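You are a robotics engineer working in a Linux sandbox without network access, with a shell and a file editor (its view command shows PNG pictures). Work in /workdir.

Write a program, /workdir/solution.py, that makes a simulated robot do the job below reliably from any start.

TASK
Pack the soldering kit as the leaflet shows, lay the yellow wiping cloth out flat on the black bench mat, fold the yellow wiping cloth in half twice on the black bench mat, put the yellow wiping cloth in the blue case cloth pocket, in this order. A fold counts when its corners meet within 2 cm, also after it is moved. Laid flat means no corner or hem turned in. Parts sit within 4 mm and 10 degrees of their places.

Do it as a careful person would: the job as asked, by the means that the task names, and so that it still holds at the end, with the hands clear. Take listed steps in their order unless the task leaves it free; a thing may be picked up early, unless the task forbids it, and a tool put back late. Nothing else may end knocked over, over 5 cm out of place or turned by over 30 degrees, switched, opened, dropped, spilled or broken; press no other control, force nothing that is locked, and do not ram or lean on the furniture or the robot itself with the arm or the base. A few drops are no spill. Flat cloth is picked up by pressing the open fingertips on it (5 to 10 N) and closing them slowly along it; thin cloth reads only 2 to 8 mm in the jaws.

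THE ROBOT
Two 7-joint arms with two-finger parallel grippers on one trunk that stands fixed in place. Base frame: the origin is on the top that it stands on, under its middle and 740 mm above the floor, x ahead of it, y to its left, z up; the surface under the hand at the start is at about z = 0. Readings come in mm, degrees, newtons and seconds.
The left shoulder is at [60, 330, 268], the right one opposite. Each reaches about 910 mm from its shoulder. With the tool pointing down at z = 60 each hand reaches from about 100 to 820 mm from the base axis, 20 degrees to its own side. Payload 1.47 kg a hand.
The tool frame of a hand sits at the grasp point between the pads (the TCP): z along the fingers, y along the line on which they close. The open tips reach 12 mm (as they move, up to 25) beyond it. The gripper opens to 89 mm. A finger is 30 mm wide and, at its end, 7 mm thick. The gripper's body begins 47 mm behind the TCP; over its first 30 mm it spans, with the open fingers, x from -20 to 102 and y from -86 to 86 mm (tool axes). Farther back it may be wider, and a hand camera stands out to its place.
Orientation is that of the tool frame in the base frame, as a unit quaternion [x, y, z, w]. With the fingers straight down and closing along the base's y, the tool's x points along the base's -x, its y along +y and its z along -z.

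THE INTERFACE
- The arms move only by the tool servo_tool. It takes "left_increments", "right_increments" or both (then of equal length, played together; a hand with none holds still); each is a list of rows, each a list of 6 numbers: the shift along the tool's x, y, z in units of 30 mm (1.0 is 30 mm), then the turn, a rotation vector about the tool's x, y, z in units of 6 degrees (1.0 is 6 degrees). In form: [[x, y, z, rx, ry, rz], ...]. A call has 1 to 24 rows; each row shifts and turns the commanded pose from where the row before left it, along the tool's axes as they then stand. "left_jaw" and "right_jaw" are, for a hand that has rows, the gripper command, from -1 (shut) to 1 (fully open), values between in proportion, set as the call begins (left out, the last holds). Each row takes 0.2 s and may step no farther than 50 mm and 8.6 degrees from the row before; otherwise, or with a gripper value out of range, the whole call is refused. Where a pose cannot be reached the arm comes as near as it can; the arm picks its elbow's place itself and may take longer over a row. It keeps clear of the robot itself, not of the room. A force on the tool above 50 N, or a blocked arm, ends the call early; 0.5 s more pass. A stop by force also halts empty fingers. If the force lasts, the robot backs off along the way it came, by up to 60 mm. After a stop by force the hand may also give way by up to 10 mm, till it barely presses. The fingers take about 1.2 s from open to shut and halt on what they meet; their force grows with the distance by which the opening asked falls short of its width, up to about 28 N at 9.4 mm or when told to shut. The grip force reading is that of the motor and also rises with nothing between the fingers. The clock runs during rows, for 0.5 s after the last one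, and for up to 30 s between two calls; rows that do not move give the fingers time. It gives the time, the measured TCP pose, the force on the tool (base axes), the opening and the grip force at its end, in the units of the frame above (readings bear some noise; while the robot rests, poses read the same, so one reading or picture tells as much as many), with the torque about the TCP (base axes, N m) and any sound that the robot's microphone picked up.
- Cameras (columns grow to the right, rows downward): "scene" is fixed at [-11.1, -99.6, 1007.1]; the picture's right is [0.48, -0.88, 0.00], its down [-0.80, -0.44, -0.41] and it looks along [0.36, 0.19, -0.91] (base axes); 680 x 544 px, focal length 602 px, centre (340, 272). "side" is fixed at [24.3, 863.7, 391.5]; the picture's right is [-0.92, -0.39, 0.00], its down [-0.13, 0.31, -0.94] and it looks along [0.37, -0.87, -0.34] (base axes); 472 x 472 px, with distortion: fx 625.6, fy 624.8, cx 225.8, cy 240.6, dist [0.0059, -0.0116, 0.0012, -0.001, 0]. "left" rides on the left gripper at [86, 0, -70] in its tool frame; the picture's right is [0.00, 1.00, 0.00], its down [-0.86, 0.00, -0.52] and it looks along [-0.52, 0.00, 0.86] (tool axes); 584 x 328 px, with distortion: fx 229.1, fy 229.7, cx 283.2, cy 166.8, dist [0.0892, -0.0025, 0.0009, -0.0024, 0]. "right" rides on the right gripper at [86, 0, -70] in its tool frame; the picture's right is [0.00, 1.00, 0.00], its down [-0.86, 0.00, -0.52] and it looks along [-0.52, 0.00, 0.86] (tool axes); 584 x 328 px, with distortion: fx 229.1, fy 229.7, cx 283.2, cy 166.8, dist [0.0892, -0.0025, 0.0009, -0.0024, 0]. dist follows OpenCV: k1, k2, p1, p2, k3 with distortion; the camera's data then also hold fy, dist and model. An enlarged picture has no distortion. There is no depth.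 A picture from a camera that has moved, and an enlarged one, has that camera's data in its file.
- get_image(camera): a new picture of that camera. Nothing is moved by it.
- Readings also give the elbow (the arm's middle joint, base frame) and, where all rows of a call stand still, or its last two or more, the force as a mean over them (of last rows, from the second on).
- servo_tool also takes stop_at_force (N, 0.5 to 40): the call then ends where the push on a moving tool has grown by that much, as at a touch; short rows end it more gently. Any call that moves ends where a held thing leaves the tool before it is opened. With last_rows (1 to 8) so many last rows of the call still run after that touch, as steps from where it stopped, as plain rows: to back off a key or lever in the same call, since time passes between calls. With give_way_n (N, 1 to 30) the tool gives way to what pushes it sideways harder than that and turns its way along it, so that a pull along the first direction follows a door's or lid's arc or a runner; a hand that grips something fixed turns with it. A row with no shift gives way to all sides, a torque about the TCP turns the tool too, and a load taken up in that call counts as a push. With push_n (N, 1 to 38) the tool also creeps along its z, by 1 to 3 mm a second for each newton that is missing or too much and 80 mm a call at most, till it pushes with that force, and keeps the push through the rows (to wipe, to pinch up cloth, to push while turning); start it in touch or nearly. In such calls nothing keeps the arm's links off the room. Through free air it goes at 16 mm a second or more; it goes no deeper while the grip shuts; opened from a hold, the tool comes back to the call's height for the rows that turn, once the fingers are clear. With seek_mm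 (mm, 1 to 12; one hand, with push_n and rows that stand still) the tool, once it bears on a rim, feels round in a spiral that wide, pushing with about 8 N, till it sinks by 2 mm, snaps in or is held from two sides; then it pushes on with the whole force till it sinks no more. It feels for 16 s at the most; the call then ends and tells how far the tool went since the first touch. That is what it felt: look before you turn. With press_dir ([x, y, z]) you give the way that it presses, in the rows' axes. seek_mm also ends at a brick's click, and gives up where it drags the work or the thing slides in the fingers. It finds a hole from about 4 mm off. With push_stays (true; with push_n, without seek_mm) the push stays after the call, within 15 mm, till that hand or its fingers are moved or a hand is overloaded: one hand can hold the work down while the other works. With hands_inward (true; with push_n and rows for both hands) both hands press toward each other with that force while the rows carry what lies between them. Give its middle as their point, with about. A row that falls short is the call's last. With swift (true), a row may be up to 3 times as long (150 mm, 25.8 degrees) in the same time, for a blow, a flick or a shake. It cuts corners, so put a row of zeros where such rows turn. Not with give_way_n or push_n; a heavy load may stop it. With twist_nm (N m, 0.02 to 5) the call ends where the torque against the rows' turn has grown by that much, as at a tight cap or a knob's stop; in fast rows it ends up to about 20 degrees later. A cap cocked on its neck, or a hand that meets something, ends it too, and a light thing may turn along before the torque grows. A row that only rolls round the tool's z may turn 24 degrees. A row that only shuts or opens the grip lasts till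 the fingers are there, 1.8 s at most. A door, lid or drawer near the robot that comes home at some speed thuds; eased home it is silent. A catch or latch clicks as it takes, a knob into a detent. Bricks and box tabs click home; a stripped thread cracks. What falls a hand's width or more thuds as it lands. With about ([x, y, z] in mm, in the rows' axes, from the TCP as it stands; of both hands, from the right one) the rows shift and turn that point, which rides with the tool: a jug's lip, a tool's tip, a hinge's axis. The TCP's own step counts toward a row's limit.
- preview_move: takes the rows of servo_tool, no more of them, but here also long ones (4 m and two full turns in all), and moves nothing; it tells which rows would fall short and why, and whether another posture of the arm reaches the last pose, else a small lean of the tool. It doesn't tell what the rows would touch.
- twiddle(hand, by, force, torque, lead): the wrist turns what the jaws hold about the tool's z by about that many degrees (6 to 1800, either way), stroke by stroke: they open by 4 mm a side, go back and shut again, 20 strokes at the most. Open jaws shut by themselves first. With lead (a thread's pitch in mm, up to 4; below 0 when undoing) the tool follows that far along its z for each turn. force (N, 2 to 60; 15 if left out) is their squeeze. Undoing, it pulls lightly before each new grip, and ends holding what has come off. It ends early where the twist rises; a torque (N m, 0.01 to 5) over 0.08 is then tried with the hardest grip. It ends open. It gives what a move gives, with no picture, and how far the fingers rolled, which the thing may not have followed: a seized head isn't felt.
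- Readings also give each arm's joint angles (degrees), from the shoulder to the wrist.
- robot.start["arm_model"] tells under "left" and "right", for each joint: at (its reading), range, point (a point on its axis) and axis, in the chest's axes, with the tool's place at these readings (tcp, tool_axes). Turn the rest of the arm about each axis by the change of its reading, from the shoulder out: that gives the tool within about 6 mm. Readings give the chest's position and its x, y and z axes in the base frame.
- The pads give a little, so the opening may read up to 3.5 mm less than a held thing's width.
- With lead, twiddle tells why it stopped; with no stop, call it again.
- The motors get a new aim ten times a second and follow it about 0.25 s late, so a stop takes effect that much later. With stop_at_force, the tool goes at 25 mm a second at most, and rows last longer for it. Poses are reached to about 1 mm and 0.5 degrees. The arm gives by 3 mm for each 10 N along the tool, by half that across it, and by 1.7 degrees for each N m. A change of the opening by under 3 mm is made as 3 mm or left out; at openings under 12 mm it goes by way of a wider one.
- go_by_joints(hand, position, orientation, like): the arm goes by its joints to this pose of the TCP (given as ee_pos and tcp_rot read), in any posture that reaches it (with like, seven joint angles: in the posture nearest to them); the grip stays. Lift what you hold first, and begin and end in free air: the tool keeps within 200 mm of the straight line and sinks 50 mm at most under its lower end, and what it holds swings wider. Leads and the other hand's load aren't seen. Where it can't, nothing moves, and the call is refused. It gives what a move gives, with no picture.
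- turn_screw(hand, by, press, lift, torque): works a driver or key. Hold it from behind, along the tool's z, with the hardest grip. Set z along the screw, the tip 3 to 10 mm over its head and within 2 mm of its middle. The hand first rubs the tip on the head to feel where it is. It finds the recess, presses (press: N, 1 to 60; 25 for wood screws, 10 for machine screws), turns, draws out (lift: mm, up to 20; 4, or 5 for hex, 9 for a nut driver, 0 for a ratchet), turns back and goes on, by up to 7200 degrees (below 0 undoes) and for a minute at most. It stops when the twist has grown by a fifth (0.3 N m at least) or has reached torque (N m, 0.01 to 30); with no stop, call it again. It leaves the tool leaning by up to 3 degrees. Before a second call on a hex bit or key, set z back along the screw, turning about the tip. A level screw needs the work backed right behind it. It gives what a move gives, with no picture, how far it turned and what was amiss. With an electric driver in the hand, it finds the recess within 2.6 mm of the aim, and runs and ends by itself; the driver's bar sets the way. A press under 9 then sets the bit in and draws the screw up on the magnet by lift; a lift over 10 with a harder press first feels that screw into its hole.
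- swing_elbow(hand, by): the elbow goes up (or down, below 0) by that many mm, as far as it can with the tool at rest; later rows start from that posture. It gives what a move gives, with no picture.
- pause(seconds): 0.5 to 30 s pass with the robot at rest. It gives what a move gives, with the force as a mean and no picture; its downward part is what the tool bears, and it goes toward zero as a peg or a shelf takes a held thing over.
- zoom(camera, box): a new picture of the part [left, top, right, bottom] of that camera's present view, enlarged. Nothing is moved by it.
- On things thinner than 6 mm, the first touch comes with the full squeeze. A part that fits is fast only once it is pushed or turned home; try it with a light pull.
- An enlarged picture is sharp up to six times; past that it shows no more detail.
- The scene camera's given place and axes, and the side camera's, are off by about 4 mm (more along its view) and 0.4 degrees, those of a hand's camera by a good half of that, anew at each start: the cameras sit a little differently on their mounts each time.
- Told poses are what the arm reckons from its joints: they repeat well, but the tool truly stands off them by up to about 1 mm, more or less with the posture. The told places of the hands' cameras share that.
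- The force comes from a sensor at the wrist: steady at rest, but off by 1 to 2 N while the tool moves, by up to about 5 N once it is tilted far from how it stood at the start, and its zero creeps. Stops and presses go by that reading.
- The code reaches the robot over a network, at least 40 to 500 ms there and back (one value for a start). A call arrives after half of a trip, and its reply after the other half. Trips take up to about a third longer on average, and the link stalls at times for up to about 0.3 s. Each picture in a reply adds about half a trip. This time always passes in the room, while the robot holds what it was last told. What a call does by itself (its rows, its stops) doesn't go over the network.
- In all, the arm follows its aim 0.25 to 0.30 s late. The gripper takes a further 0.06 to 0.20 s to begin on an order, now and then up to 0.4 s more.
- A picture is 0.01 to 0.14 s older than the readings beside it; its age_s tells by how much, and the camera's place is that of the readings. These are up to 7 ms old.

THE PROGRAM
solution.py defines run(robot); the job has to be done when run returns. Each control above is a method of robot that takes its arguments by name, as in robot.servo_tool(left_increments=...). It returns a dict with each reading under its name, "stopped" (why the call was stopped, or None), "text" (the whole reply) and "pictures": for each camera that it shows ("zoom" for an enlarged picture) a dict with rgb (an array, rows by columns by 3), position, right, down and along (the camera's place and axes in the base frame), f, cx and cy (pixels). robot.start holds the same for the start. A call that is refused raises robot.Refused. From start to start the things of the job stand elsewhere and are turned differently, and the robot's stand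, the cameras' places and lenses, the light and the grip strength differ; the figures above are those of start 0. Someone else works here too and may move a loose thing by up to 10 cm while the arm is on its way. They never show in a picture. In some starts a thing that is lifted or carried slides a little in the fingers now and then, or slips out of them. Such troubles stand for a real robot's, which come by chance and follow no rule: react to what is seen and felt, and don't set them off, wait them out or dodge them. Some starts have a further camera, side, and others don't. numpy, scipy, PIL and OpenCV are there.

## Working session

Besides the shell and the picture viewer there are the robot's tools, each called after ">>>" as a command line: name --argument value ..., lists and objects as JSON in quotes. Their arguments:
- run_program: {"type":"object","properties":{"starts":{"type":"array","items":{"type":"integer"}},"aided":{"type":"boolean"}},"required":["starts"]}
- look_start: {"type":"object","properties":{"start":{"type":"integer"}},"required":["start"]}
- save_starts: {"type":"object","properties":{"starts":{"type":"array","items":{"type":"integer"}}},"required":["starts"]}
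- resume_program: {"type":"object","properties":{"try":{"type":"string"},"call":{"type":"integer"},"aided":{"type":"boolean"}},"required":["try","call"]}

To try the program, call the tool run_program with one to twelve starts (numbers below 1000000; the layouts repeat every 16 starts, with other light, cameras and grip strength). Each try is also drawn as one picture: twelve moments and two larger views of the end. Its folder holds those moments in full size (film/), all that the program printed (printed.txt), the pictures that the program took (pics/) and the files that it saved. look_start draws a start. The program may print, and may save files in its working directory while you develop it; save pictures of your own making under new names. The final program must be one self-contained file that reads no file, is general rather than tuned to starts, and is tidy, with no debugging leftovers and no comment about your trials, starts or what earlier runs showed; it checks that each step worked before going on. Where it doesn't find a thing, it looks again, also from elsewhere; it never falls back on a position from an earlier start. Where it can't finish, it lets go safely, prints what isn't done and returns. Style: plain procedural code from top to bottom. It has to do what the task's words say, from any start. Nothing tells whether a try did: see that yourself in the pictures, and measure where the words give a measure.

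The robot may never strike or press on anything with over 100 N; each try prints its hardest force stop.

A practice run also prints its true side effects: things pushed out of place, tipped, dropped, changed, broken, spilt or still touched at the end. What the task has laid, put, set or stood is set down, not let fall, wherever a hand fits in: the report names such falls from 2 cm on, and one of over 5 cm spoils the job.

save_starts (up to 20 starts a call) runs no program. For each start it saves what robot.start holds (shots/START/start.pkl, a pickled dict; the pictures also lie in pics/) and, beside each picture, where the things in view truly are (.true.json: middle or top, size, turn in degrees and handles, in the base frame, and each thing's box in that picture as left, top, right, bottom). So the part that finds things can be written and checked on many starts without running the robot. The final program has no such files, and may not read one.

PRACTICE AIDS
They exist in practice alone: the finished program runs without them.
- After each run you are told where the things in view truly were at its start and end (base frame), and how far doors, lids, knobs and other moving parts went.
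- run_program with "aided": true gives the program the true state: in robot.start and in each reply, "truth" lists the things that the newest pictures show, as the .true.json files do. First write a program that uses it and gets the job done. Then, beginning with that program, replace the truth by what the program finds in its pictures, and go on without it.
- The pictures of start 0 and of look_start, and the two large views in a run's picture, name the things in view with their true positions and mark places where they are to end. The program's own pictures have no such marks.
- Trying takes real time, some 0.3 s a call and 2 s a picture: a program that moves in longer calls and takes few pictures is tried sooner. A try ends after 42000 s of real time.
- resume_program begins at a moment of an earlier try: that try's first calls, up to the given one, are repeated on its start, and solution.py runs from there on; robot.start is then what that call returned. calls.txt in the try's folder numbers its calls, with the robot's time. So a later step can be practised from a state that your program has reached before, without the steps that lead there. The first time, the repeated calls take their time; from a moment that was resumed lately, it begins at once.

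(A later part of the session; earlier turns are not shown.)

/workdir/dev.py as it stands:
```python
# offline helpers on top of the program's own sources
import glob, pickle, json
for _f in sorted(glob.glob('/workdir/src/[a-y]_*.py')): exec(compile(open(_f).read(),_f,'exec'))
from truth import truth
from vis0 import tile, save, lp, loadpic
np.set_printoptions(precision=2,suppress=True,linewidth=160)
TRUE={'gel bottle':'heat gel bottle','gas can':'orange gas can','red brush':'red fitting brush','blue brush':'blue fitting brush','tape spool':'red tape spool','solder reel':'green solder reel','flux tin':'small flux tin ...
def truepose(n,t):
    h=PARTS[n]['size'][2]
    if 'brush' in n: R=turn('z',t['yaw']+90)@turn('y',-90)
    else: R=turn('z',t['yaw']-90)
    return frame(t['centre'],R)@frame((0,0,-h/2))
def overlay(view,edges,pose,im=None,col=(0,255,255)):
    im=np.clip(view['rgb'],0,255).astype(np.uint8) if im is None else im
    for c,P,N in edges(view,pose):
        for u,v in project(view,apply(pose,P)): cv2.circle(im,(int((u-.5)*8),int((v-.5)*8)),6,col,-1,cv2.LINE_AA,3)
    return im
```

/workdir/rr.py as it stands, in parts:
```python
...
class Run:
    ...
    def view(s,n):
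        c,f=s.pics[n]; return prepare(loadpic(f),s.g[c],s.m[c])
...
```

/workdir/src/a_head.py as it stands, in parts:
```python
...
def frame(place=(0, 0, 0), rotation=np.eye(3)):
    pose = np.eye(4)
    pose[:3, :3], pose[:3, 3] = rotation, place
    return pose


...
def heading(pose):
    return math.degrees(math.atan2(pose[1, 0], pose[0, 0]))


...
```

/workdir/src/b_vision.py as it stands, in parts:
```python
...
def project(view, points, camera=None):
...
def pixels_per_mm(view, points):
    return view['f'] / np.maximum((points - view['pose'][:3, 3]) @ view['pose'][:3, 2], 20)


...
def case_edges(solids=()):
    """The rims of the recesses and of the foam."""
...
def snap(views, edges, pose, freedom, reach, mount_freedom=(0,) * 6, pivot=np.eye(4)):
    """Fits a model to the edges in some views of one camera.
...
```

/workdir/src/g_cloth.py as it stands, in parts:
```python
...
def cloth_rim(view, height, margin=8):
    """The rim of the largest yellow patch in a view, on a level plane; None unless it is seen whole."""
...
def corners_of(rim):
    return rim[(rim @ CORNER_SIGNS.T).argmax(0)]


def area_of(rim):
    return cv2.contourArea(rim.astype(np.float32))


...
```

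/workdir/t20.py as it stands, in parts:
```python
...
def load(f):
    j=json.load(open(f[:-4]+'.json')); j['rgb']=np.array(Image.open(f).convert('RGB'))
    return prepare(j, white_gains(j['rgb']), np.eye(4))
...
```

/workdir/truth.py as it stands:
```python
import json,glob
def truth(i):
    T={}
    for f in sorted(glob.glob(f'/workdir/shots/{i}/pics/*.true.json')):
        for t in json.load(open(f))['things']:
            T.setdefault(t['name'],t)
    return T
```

View /workdir/v/a.png

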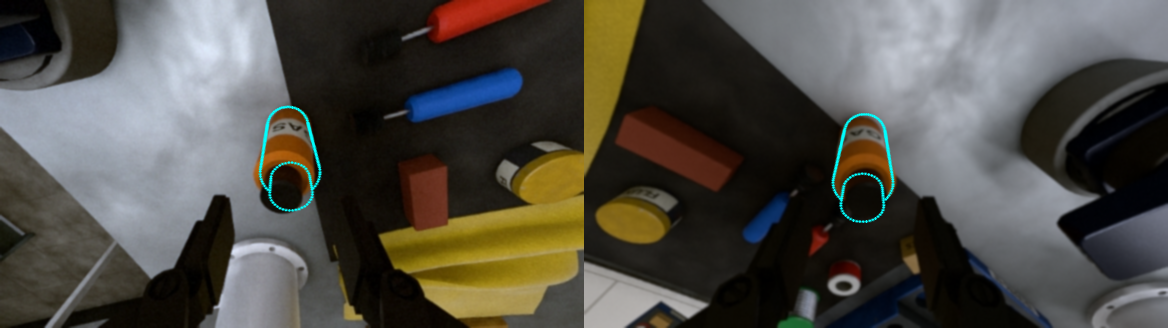

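```bash
cd /workdir && grep -H -A1 "left the tool" runs/0{09,11}_start*/log.txt | grep LOST | cut -c1-170; grep -h seated runs/011_start*/log.txt | awk '{for(i=1;i<=NF;i++) if($i=="seated") print $(i+1), $NF}' | sort -n | head -12 | tr '\n' ';'; echo; grep -n -e "NO WAY" -e "NOT PACKED" -e cannot runs/011_start*/log.txt | cut -c1-140 | head -40; cat runs/011_start5/log.txt | cut -c1-200 | tail -n +71 | head -12; cat t25.py | head -30
```

```text
runs/009_start2/log.txt-[ 598 196.9 #102] LOST blue brush 10.9 [258.6  58.8 175.6 -28.4   3.3   0.1]
runs/009_start2/log.txt-[ 823 273.5 #143] LOST tape spool 30.1 [265.2 238.1 177.1  -1.3  -0.1   0.1]
runs/011_start10/log.txt-[ 288  95.8 #56] LOST gas can 29.2 [400.7  23.5 169.4  44.7  -0.2   0.2]
runs/011_start10/log.txt-[1371 371.6 #255] LOST flux tin 40.4 [226.4 154.2 104.   14.9   0.   -0.2]
runs/011_start5/log.txt-[1462 412.8 #245] LOST solder reel 35.6 [395.9 -12.7  97.3 -15.1  -0.1   0.2]
runs/011_start5/log.txt-[2282 688.5 #381] LOST olive box 21.2 [192.3  23.7  82.  165.3   0.    0.1]
0.23 0.47632807;0.43 0.22148764;0.43 0.4084621;0.44 0.19602054;0.44 0.4152417;0.44 0.4843793;0.45 0.19159785;0.45 0.20207575;0.45 0.446402;0.45 0.5077024;0.46 0.40952754;0.46 0.46458852;
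runs/011_start0/log.txt:92:[1804 450.0 #254] NO WAY red brush
runs/011_start0/log.txt:139:[2516 655.2 #380]    cannot right [[195, 273, 101, -90, 1, 0], [288, -61, 101, -80, 19, 0], [288, -61, 101, -80,
runs/011_start0/log.txt:140:[2521 655.2 #382]    cannot right [[195, 273, 99, -90, 1, 0], [287, -56, 99, -80, 0, 0], [287, -56, 99, -80, 0, 
runs/011_start0/log.txt:141:[2526 655.2 #384]    cannot right [[195, 273, 91, -90, 1, 0], [287, -56, 91, 9, 0, 0], [287, -56, 91, 9, 0, 0], 
runs/011_start0/log.txt:142:[2532 655.2 #386]    cannot right [[195, 273, 93, -90, 1, 0], [284, -56, 93, -170, 24, 0], [284, -56, 93, -170, 
runs/011_start0/log.txt:143:[2538 655.2 #388]    cannot right [[195, 273, 93, -90, 1, 0], [290, -55, 93, 9, 25, 0], [290, -55, 93, 9, 25, 0]
runs/011_start0/log.txt:144:[2542 655.2 #390]    cannot right [[195, 273, 101, -90, 1, 0], [286, -51, 101, -80, -19, 0], [286, -51, 101, -80
runs/011_start0/log.txt:146:[2592 676.6 #396]    cannot left [[329, 589, 370, 29, 0, 0], [287, -56, 370, 99, 0, 0], [287, -56, 99, 99, 0, 0]
runs/011_start0/log.txt:147:[2597 676.6 #398]    cannot left [[329, 589, 370, 29, 0, 0], [286, -51, 370, 99, 20, 0], [286, -51, 101, 99, 20,
runs/011_start0/log.txt:180:[3031 789.5 #468]    cannot left [[331, 590, 371, 30, 0, 0], [288, -53, 371, 99, 0, 0], [288, -53, 99, 99, 0, 0]
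runs/011_start0/log.txt:181:[3034 789.5 #470]    cannot left [[331, 590, 371, 30, 0, 0], [287, -48, 371, 99, 20, 0], [287, -48, 101, 99, 20,
runs/011_start0/log.txt:214:[3454 900.6 #540]    cannot left [[332, 589, 370, 29, 0, 0], [289, -53, 370, 100, 0, 0], [289, -53, 99, 100, 0, 
runs/011_start0/log.txt:215:[3457 900.6 #542]    cannot left [[332, 589, 370, 29, 0, 0], [288, -48, 370, 100, 19, 0], [288, -48, 101, 100, 1
runs/011_start0/log.txt:249:[3883 1017.0 #613]    cannot left [[330, 589, 369, 30, 0, 0], [289, -54, 369, 100, 0, 0], [289, -54, 99, 100, 0,
runs/011_start0/log.txt:250:[3888 1017.0 #615]    cannot left [[330, 589, 369, 30, 0, 0], [288, -48, 369, 100, 19, 0], [288, -48, 101, 100, 
runs/011_start0/log.txt:282:[4351 1130.3 #684]    cannot left [[330, 590, 369, 30, 0, 0], [289, -55, 369, 100, 0, 0], [289, -55, 99, 100, 0,
runs/011_start0/log.txt:283:[4355 1130.3 #686]    cannot left [[330, 590, 369, 30, 0, 0], [288, -50, 369, 100, 20, 0], [288, -50, 101, 100, 
runs/011_start10/log.txt:110:[1632 435.6 #308]    cannot right [[196, 273, 101, -90, 0, 0], [152, -41, 101, -18, 19, 0], [152, -41, 101, -18
runs/011_start10/log.txt:111:[1636 435.6 #310]    cannot right [[196, 273, 99, -90, 0, 0], [147, -39, 99, -18, 0, 0], [147, -39, 99, -18, 0,
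runs/011_start10/log.txt:112:[1639 435.6 #311]    cannot right [[196, 273, 99, -90, 0, 0], [147, -39, 99, -18, 0, 0], [147, -39, 99, -18, 0,
runs/011_start12/log.txt:68:[1151 304.6 #188]    cannot left [[251, 400, 100, 14, 0, 0], [215, 134, 100, 17, 0, 0], [215, 134, 100, 17, 0, 0
runs/011_start12/log.txt:69:[1153 304.6 #189]    cannot left [[251, 400, 100, 14, 0, 0], [215, 134, 100, 17, 0, 0], [215, 134, 100, 17, 0, 0
runs/011_start12/log.txt:70:[1155 304.6 #190]    cannot left [[251, 400, 100, 14, 0, 0], [215, 134, 100, 17, 0, 0], [215, 134, 100, 17, 0, 0
runs/011_start12/log.txt:71:[1157 304.6 #191]    cannot left [[251, 400, 100, 14, 0, 0], [215, 134, 100, 17, 0, 0], [215, 134, 100, 17, 0, 0
runs/011_start12/log.txt:81:[1283 332.6 #215]    cannot left [[195, 269, 99, 89, -20, 0], [244, -73, 99, 41, 0, 0], [244, -73, 99, 41, 0, 0]
runs/011_start12/log.txt:82:[1289 332.6 #217]    cannot left [[195, 269, 101, 89, -20, 0], [248, -69, 101, 41, 20, 0], [248, -69, 101, 41, 2
runs/011_start13/log.txt:68:[1063 293.5 #193]    cannot right [[331, -589, 367, -29, 0, 0], [164, 145, 367, -15, 0, 0], [164, 145, 100, -15,
runs/011_start13/log.txt:78:[1187 322.4 #217]    cannot right [[196, 275, 101, -90, 1, 0], [251, -95, 101, -32, 20, 0], [251, -95, 101, -32,
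runs/011_start13/log.txt:79:[1192 322.4 #219]    cannot right [[196, 275, 99, -90, 1, 0], [246, -92, 99, -32, 0, 0], [246, -92, 99, -32, 0, 
runs/011_start13/log.txt:80:[1196 322.4 #221]    cannot right [[196, 275, 91, -90, 1, 0], [246, -92, 91, -122, 0, 0], [246, -92, 91, -122, 0
runs/011_start13/log.txt:81:[1201 322.4 #223]    cannot right [[196, 275, 93, -90, 1, 0], [244, -95, 93, -122, 25, 0], [244, -95, 93, -122, 
runs/011_start13/log.txt:82:[1205 322.4 #224]    cannot right [[196, 275, 93, -90, 1, 0], [244, -95, 93, -122, 25, 0], [244, -95, 93, -122, 
runs/011_start13/log.txt:83:[1210 322.4 #226]    cannot right [[196, 275, 101, -90, 1, 0], [242, -89, 101, -32, -20, 0], [242, -89, 101, -32
runs/011_start13/log.txt:84:[1241 334.8 #231]    cannot left [[330, 589, 370, 29, 0, 0], [246, -92, 370, 147, 0, 0], [246, -92, 99, 147, 0, 
runs/011_start13/log.txt:85:[1245 334.8 #233]    cannot left [[330, 589, 370, 29, 0, 0], [242, -89, 370, 147, 19, 0], [242, -89, 101, 147, 1
runs/011_start13/log.txt:86:[1247 334.8 #234]    cannot left [[330, 589, 370, 29, 0, 0], [242, -89, 370, 147, 19, 0], [242, -89, 101, 147, 1
runs/011_start14/log.txt:23:[ 379 120.8 #66] NO WAY red brush
runs/011_start14/log.txt:103:[2105 486.0 #271]    cannot right [[202, 276, 101, -90, 0, 0], [201, -105, 101, -97, 20, 0], [201, -105, 101, -
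runs/011_start14/log.txt:104:[2109 486.0 #273]    cannot right [[202, 276, 99, -90, 0, 0], [202, -100, 99, -97, 0, 0], [202, -100, 99, -97, 
runs/011_start14/log.txt:105:[2114 486.0 #275]    cannot right [[202, 276, 91, -90, 0, 0], [202, -100, 91, -7, 0, 0], [202, -100, 91, -7, 0,
[2092 634.7 #345] NOT PACKED solder reel
[2096 634.7 #347] flux tin left 1.2 [ 363.1 -232.8   39.3   15.     0.     0. ] [252.5 249.3  41.3  14.9   0.    0. ] [93, 93, 93, 69]
[2129 649.0 #354]   before grip False 0.82 [-0.5 -0.1  0. ]
[2137 651.1 #356]   gripped 0.66 [-0.9 -0.6 -0. ] 51.1
[2169 660.1 #360]   carried None 50.8
[2171 660.1 #361]   in hand 0.69 [ 0.1 -0.1 -4.7] [ 0.   0.2 -0. ] at [252.3 247.9  43.4]
[2171 660.1 #361]   in hand 0.6 [-0.4 -0.1 -3.7] [ 0.   2.7 -0. ] at [251.2 247.6  44.5]
[2173 660.1 #362]   case 0.94 [-0.2 -0.3  0.3]
[2199 665.8 #365]   lowered (0, 0) True [ 0.6 -0.7  1.6 -0.3 -0.2 -0.1] [-0.5, -0.6, 0.7]
[2211 668.3 #368]   seated 0.94 [ 0.8 -0.6  0.4] 0.98169285
[2215 668.3 #370] olive box left 3.9 [192.4  24.3  40.6 165.6   0.    0. ] [195.3 124.6  42.6  89.9   0.    0. ] [83, 83, 71]
[2265 684.3 #378]   before grip False 0.99 [0.3 0.  0. ]
from rr import *
S=pickle.load(open('v/inhand.pkl','rb')); R={}
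def get(s,k='n'):
    if s['d'] not in R: R[s['d']]=Run(s['d'])
    return R[s['d']].view(s[k])
if __name__=='__main__':
    ims=[]
    for name in PARTS:
        L=[s for s in S if s['name']==name]
        s=L[3]; v=get(s); E=s['T1']@np.linalg.inv(s['grip'])
        im=overlay(v,part_edges(name),E); ims.append(cv2.resize(im[...,::-1],(520,292)))
    cv2.imwrite('v/a1.png',np.vstack([np.hstack(ims[i:i+3]) for i in (0,3,6)]))
```

```bash
cd /workdir && cat > t31.py <<'E'
from rr import *
for d,n,name in (('009_start2',102,'blue brush'),('009_start2',143,'tape spool'),('011_start10',56,'gas can'),('011_start10',255,'flux tin'),('011_start5',245,'solder reel'),('011_start5',381,'olive box')):
    r=Run(d); ks=[k for k in sorted(r.T) if TRUE[name] in r.T[k]]
    a=[k for k in ks if k<n][-1]; b=[k for k in ks if k>n][:1]
    print(d,name,r.T[a][TRUE[name]][:3],[(k,r.T[k][TRUE[name]][:3]) for k in b])
r=Run('011_start5'); ims=[]
for n in [k for k in r.pics if k>245][:3]:
    v=r.view(n); c=r.T[n].get(TRUE['solder reel'])
    if c:
        u,w=project(v,c[0]).astype(int); k=int(45*pixels_per_mm(v,np.array(c[0])))
        im=np.pad(np.clip(v['rgb'],0,255).astype(np.uint8),((k,k),(k,k),(0,0)))[w:w+2*k,u:u+2*k]; ims.append(cv2.resize(im,(300,300),interpolation=cv2.INTER_CUBIC))
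cv2.imwrite('v/a.png',np.hstack(ims)[...,::-1])
E
python3 t31.py; grep -v cannot runs/011_start14/log.txt | cut -c1-170 | sed -n '20,24p;48,100p'
```

```text
009_start2 blue brush ([239.0, -13.0, 156.0], -92.0, 90) [(103, ([238.0, 53.0, 13.0], -114.0, 90))]
009_start2 tape spool ([424.0, -3.0, 153.0], -37.0, 0) [(144, ([293.0, 174.0, 14.0], -53.0, 0))]
011_start10 gas can ([400.0, 23.0, 55.0], 100.0, 0) [(57, ([400.0, 22.0, 55.0], 99.0, 0))]
011_start10 flux tin ([424.0, -58.0, 83.0], -27.0, 0) [(256, ([267.0, 105.0, 18.0], -29.0, 0))]
011_start5 solder reel ([409.0, 3.0, 32.0], 50.0, 41) [(246, ([424.0, 21.0, 25.0], 140.0, 90))]
011_start5 olive box ([193.0, 24.0, 16.0], -15.0, 0) [(382, ([189.0, 26.0, 16.0], -10.0, 0))]
[ 342 111.4 #60]   case 0.95 [ 0.5 -0.1 -0.3]
[ 367 117.4 #63]   lowered (0, 0) False [-0.4 -0.1  0.4 -0.   0.  -0.1] [0.3, 0.0, -0.4]
[ 379 120.8 #66]   seated 0.7 [-0.9 -1.9  1.3] 0.638012
[ 379 120.8 #66] NO WAY red brush
[ 394 125.4 #70] blue brush right 2.8 [364.3  -5.3  32.8   0.2 -23.    0. ] [315.6 227.5  67.6 -89.7  67.    0. ] [138, 138, 114]
[ 786 228.2 #134]   case 0.94 [-0.2  0.3 -0. ]
[ 805 233.4 #137]   lowered (0, 0) False [ 0.   0.1  0.3 -0.1 -0.   0.2] [0.2, 0.4, -1.6]
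[ 818 235.8 #140]   seated 0.57 [-0.4  0.2  0. ] 0.7209293
[ 824 235.8 #142] flux tin left 1.2 [161.7  72.6  39.3  15.    0.    0. ] [252.8 398.8  41.3  15.3   0.    0. ] [105, 105, 69]
[ 858 247.2 #149]   before grip False 0.97 [-0.7 -0.3  0. ]
[ 864 249.1 #151]   gripped 0.88 [-1.2 -1.1  0. ] 51.2
[ 887 255.1 #154]   carried None 51.2
[ 890 255.1 #155]   in hand 0.87 [ 0.1  0.  -0.2] [-0.  -0.7 -0. ] at [227.  310.9  83.2]
[ 890 255.1 #155]   in hand 0.87 [ 0.1  0.  -0.2] [-0.  -0.6 -0. ] at [227.  310.9  83.2]
[ 894 255.1 #156]   case 0.89 [-0.5  0.8 -0.6]
[ 973 271.3 #161]   lowered (0, 0) False [-25.7 -88.6  63.8  -0.2  -0.9  -0.3] [0.5, 0.0, -0.3]
[ 973 271.3 #161]   rim (0, 0) [-25.7 -88.6  49.8  -0.2  -0.9  -0.3] [0.5, 0.0, -0.3] [-0.01, 0.06, 0.03]
[1082 286.2 #166]   lowered (1.6, 0) False [-27.7 -85.8  21.5   0.2   0.2   0.2] [-8.6, -2.6, 12.6]
[1082 286.2 #166]   rim (1.6, 0) [-27.7 -85.8   7.5   0.2   0.2   0.2] [-8.6, -2.6, 12.6] [0.0, 0.04, 0.07]
[1178 299.8 #171]   lowered (-1.6, 0) False [-24.5 -84.7  21.2   0.2   0.1   0.2] [-7.9, -1.9, 11.5]
[1178 299.8 #171]   rim (-1.6, 0) [-24.5 -84.7   7.2   0.2   0.1   0.2] [-7.9, -1.9, 11.5] [-0.02, 0.08, 0.08]
[1195 301.7 #174]   in hand 0.33 [-0.1 -0.1 -1.7] [ 0. -0.  0.] at [226.1 314.5  38.8]
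[1195 301.7 #174]   in hand 0.3 [ 0.4 -0.  -1.4] [ 0. -5.  0.] at [227.8 315.   39. ]
[1200 301.7 #175]   case 0.93 [5.1 3.1 0.2]
[1297 315.7 #179]   lowered (0, 0) False [-31.5 -87.4  18.9   0.3   0.4   0.3] [-7.4, -1.7, 10.3]
[1297 315.7 #179]   rim (0, 0) [-31.5 -87.4   4.9   0.3   0.4   0.3] [-7.4, -1.7, 10.3] [-0.02, 0.07, 0.07]
[1397 329.8 #184]   lowered (0, 1.5) False [-30.9 -88.8  18.7   0.3   0.4   0.3] [-6.7, -1.4, 9.6]
[1397 329.8 #184]   rim (0, 1.5) [-30.9 -88.8   4.7   0.3   0.4   0.3] [-6.7, -1.4, 9.6] [-0.04, 0.07, 0.07]
[1493 343.7 #189]   lowered (0, -1.5) False [-31.4 -85.9  18.6   0.3   0.4   0.3] [-6.2, -1.4, 8.6]
[1493 343.7 #189]   rim (0, -1.5) [-31.4 -85.9   4.6   0.3   0.4   0.3] [-6.2, -1.4, 8.6] [-0.02, 0.07, 0.06]
[1510 345.7 #192]   in hand 0.34 [-0.  -0.  -0.6] [-0. -0.  0.] at [226.8 314.7  37.7]
[1510 345.7 #192]   in hand 0.22 [ 1.8 -0.  -1.7] [  0.  -14.8   0. ] at [232.5 316.4  36.8]
[1514 345.7 #193]   case 0.98 [6.2 3.1 0.5]
[1605 359.7 #197]   lowered (0, 0) False [-31.9 -87.4  17.6   0.4   0.5   0.3] [-5.7, -1.1, 7.9]
[1605 359.7 #197]   rim (0, 0) [-31.9 -87.4   3.6   0.4   0.5   0.3] [-5.7, -1.1, 7.9] [-0.04, 0.04, 0.07]
[1702 373.9 #202]   lowered (3.2, 0) False [-34.9 -88.1  17.5   0.4   0.5   0.3] [-5.1, -0.9, 7.2]
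[1702 373.9 #202]   rim (3.2, 0) [-34.9 -88.1   3.5   0.4   0.5   0.3] [-5.1, -0.9, 7.2] [-0.06, 0.07, 0.06]
[1785 387.7 #207]   lowered (-3.2, 0) False [-28.6 -86.5  17.3   0.4   0.5   0.3] [-4.6, -0.7, 6.7]
[1785 387.7 #207]   rim (-3.2, 0) [-28.6 -86.5   3.3   0.4   0.5   0.3] [-4.6, -0.7, 6.7] [-0.05, 0.07, 0.06]
[1794 389.6 #209] LOST flux tin 50.4 [228.2 316.3  61.9  15.5   1.    0.4]
[1868 412.0 #218]   rewinding left [84.8, -87.0, -34.3, 103.5, -66.0, 142.2, -128.3]
[1881 414.0 #222] flux tin left 2.2 [173.5  75.4  39.3  15.    0.    0. ] [252.8 398.8  41.3  15.3   0.    0. ] [105, 105, 69]
[1911 428.2 #229]   before grip False 0.92 [-0.2 -0.2  0. ]
[1919 430.2 #231]   gripped 0.84 [-0.2 -1.1  0. ] 51.2
[1949 438.6 #234]   carried None 51.2
[1951 438.6 #235]   in hand 0.88 [-0.  -0.2 -0.5] [-0.  -1.2  0. ] at [253.3 397.5  47.4]
[1951 438.6 #235]   in hand 0.88 [-0.1 -0.2 -0.5] [ 0.  -1.1  0. ] at [253.3 397.5  47.4]
[1954 438.6 #236]   case 0.78 [7.2 3.  0.4]
[1974 443.8 #239]   lowered (0, 0) False [ 0.4  0.5 -0.3 -0.  -0.1  0.1] [0.7, 0.4, -0.1]
[1984 446.9 #242]   seated 0.94 [7.7 4.7 0.3] 1.0
[2001 453.0 #247] olive box right 4.3 [215.6 147.9  40.6  -6.    0.    0. ] [196.5 273.7  42.6 -89.7   0.    0. ] [71, 71, 71]
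[2036 467.0 #254]   before grip False 1.0 [ 0.2 -0.2  0. ]
[2043 469.1 #256]   gripped 0.73 [-0.6  0.4  0. ] 31.6
[2059 474.6 #258]   carried None 31.6
[2061 474.6 #259]   in hand 0.64 [-0.5  0.6  0.2] [-0.   0.8 -0. ] at [197.2 273.9  45.4]
[2061 474.6 #259]   in hand 0.64 [-0.5  0.6  0.3] [-0.   0.9  0. ] at [197.2 273.9  45.5]
[2063 474.6 #260]   case 0.75 [7.5 3.1 0.4]
[2075 478.7 #262]   rim (0, 0) [ 0.3  0.5  0.1 -0.1 -0.1 -0.2] [0.0, -0.2, 1.2] [0.0, -0.02, 0.01]
```

View /workdir/v/a.png

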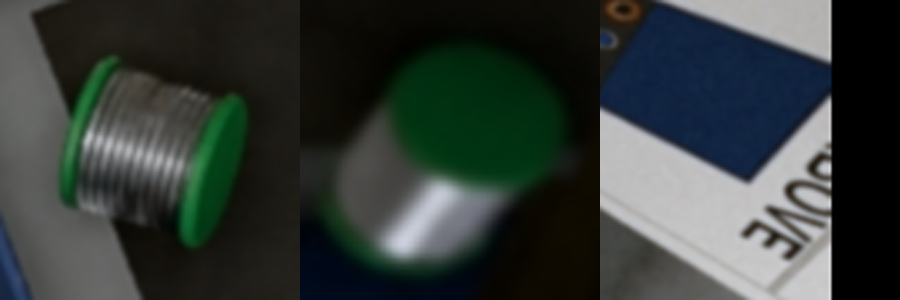

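```bash
cd /workdir && cat > t32.py <<'E'
from rr import *
import sys
for s in sorted(int(d.split('start')[1]) for d in glob.glob('runs/034_start*')):
    r=Run('034_start%d'%s)
    n0=[n for n,(c,f) in r.pics.items() if 'zoom' in f][0]
    r.m['scene']=snap([r.view(n0)],case_edges(),frame((345,330,0)),(0,)*6,15,(4,4,6,.4,.4,.4))[1]
    for n,l in r.log:
        if l.split()[0] in ('LAID','SQUARED') or (l.split()[0] in('FOLD1','FOLD2') and s<48):
            rim=cloth_rim(r.view(max(k for k in r.pics if k<=n)),5,-9); c=corners_of(rim)
            t=np.array(ast.literal_eval(re.search(r'\[\[.*?\]\]',l).group(0)))
            print(s,l.split(' extra')[0][:18].ljust(10),c.astype(int).tolist(),'%.3f'%(area_of(rim)/92125),'T',t.tolist(),l.split('open ')[1][:4])
E
python3 t32.py | sed 's/, /,/g; s/\],\[/|/g; s/\[\[//g; s/\]\]//g'; python3 -c "
from dev import *
for f in sorted(glob.glob('runs/011_start*/job.pkl')):
    j=pickle.load(open(f,'rb')); print(f[9:16],j['mat'][:2,3]-j['case'][:2,3],round(heading(j['mat']),1),end='; ')"
```

```text
0 LAID       186,176|178,-144|444,-168|448,170 0.980 T 186,176,3|179,-145,3|445,-166,4|449,166,4 0.98
0 FOLD1 W 41 296,170|292,-164|424,-168|426,180 0.505 T 426,179,3|428,-154,3|427,-167,3|423,168,6 0.52
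0 FOLD2 U W 44 drop  328,6|330,-162|452,-158|472,12 0.257 T 448,-156,3|453,-151,3|449,-156,4|424,-135,3 0.26
12 LAID       190,170|178,-148|448,-168|448,168 0.969 T 189,170,3|179,-150,3|449,-168,3|450,166,4 0.97
12 SQUARED 18 188, 188,170|180,-164|448,-168|446,166 0.979 T 188,170,4|179,-165,3|449,-168,3|447,166,3 0.99
12 FOLD1 W 48 298,168|298,-164|428,-168|426,174 0.499 T 426,176,3|429,-162,3|431,-167,3|428,170,3 0.52
12 FOLD2 U W 50 drop  324,12|328,-152|446,-152|468,16 0.257 T 439,-141,4|440,-140,6|437,-149,3|446,-136,3 0.27
16 LAID       188,174|182,-150|450,-170|452,166 0.982 T 188,174,3|182,-149,3|452,-168,3|451,165,5 0.98
16 SQUARED 28 180, 180,162|182,-176|450,-172|448,162 1.000 T 180,161,4|183,-176,3|452,-170,3|447,164,3 1.0 
16 FOLD1 W 56 302,170|304,-160|434,-166|426,178 0.503 T 425,179,3|431,-161,3|433,-166,4|432,168,3 0.52
16 FOLD2 U W 44 drop  320,18|276,-132|438,-140|454,18 0.265 T 394,-118,3|394,1,14|441,-138,3|414,-143,8 0.27
28 LAID       180,170|178,-152|444,-170|446,168 0.992 T 180,170,3|178,-151,3|447,-167,3|446,168,5 0.99
28 FOLD1 W 48 294,188|300,-154|432,-150|430,184 0.532 T 424,188,3|412,-147,3|434,-148,3|430,184,3 0.54
28 FOLD2 U W 50 drop  324,8|326,-166|444,-164|472,16 0.270 T 458,-143,3|425,-161,3|439,-160,5|460,-137,3 0.28
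32 LAID       186,166|178,-150|446,-170|450,164 0.972 T 185,166,4|178,-150,3|448,-170,3|450,166,4 0.98
32 SQUARED 18 184, 186,168|178,-164|446,-170|448,164 0.988 T 184,167,3|178,-166,3|448,-170,3|448,166,3 1.0 
32 FOLD1 W 56 304,168|290,-164|414,-176|432,168 0.495 T 432,169,3|415,-168,3|414,-177,4|437,159,3 0.51
32 FOLD2 U W 44 drop  326,4|306,-118|458,-140|472,18 0.242 T 415,-123,3|376,-21,6|434,-149,4|456,-140,10 0.26
44 LAID       190,172|178,-148|448,-170|452,166 0.979 T 190,172,3|179,-148,3|450,-170,3|449,165,4 0.97
44 SQUARED 28 181, 182,162|180,-174|448,-172|444,162 0.993 T 181,162,4|180,-173,3|450,-172,3|444,163,3 1.0 
44 FOLD1 W 41 294,170|292,-166|426,-168|426,176 0.510 T 426,177,3|427,-160,3|428,-167,4|423,170,5 0.52
44 FOLD2 U W 50 drop  336,10|320,-160|446,-168|480,12 0.264 T 459,-149,3|450,-157,3|443,-167,7|465,-133,5 0.27
48 LAID       184,172|178,-150|444,-172|448,166 0.986 T 181,170,5|179,-151,3|448,-168,3|448,169,3 0.99
60 LAID       184,170|178,-148|446,-172|448,166 0.984 T 184,170,4|179,-149,3|448,-168,3|447,168,6 0.99
60 SQUARED 18 185, 186,170|178,-162|446,-172|446,164 0.992 T 185,170,8|179,-164,3|448,-168,3|445,168,5 1.0 
64 LAID       186,176|178,-146|448,-168|448,170 0.984 T 186,176,3|179,-148,3|449,-166,3|449,169,3 0.99
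64 SQUARED 28 178, 180,166|180,-172|448,-170|448,166 0.994 T 178,165,4|181,-172,3|449,-167,3|447,167,3 1.0 
76 LAID       178,172|178,-148|448,-166|446,172 0.984 T 180,173,3|179,-149,3|448,-165,3|446,170,4 0.99
80 LAID       182,170|178,-148|444,-168|448,168 0.981 T 181,169,4|179,-149,3|446,-167,3|448,167,3 0.99
80 SQUARED 18 182, 184,172|176,-162|444,-168|446,168 0.992 T 182,170,6|178,-164,3|446,-167,3|447,167,3 0.99
92 LAID       180,172|178,-150|450,-168|448,170 0.984 T 180,171,3|180,-150,3|449,-166,3|448,171,4 0.99
92 SQUARED 28 174, 176,160|178,-176|448,-172|444,164 0.996 T 174,159,5|180,-177,3|451,-169,3|445,166,3 1.0 
start0/ [ -22.43 -330.34] -0.0; start10 [ -22.61 -330.02] -0.0; start11 [ -20.68 -330.07] 0.3; start12 [ -23.05 -329.97] -0.1; start13 [ -22.15 -330.07] 0.1; start14 [ -21.15 -330.51] 0.2; start2/ [ -23.11 -284.96] -0.3; start3/ [ -22.23 -330.06] 0.2; start5/ [ -23.45 -329.87] -0.1; start8/ [ -23.85 -329.96] -0.1; 
```

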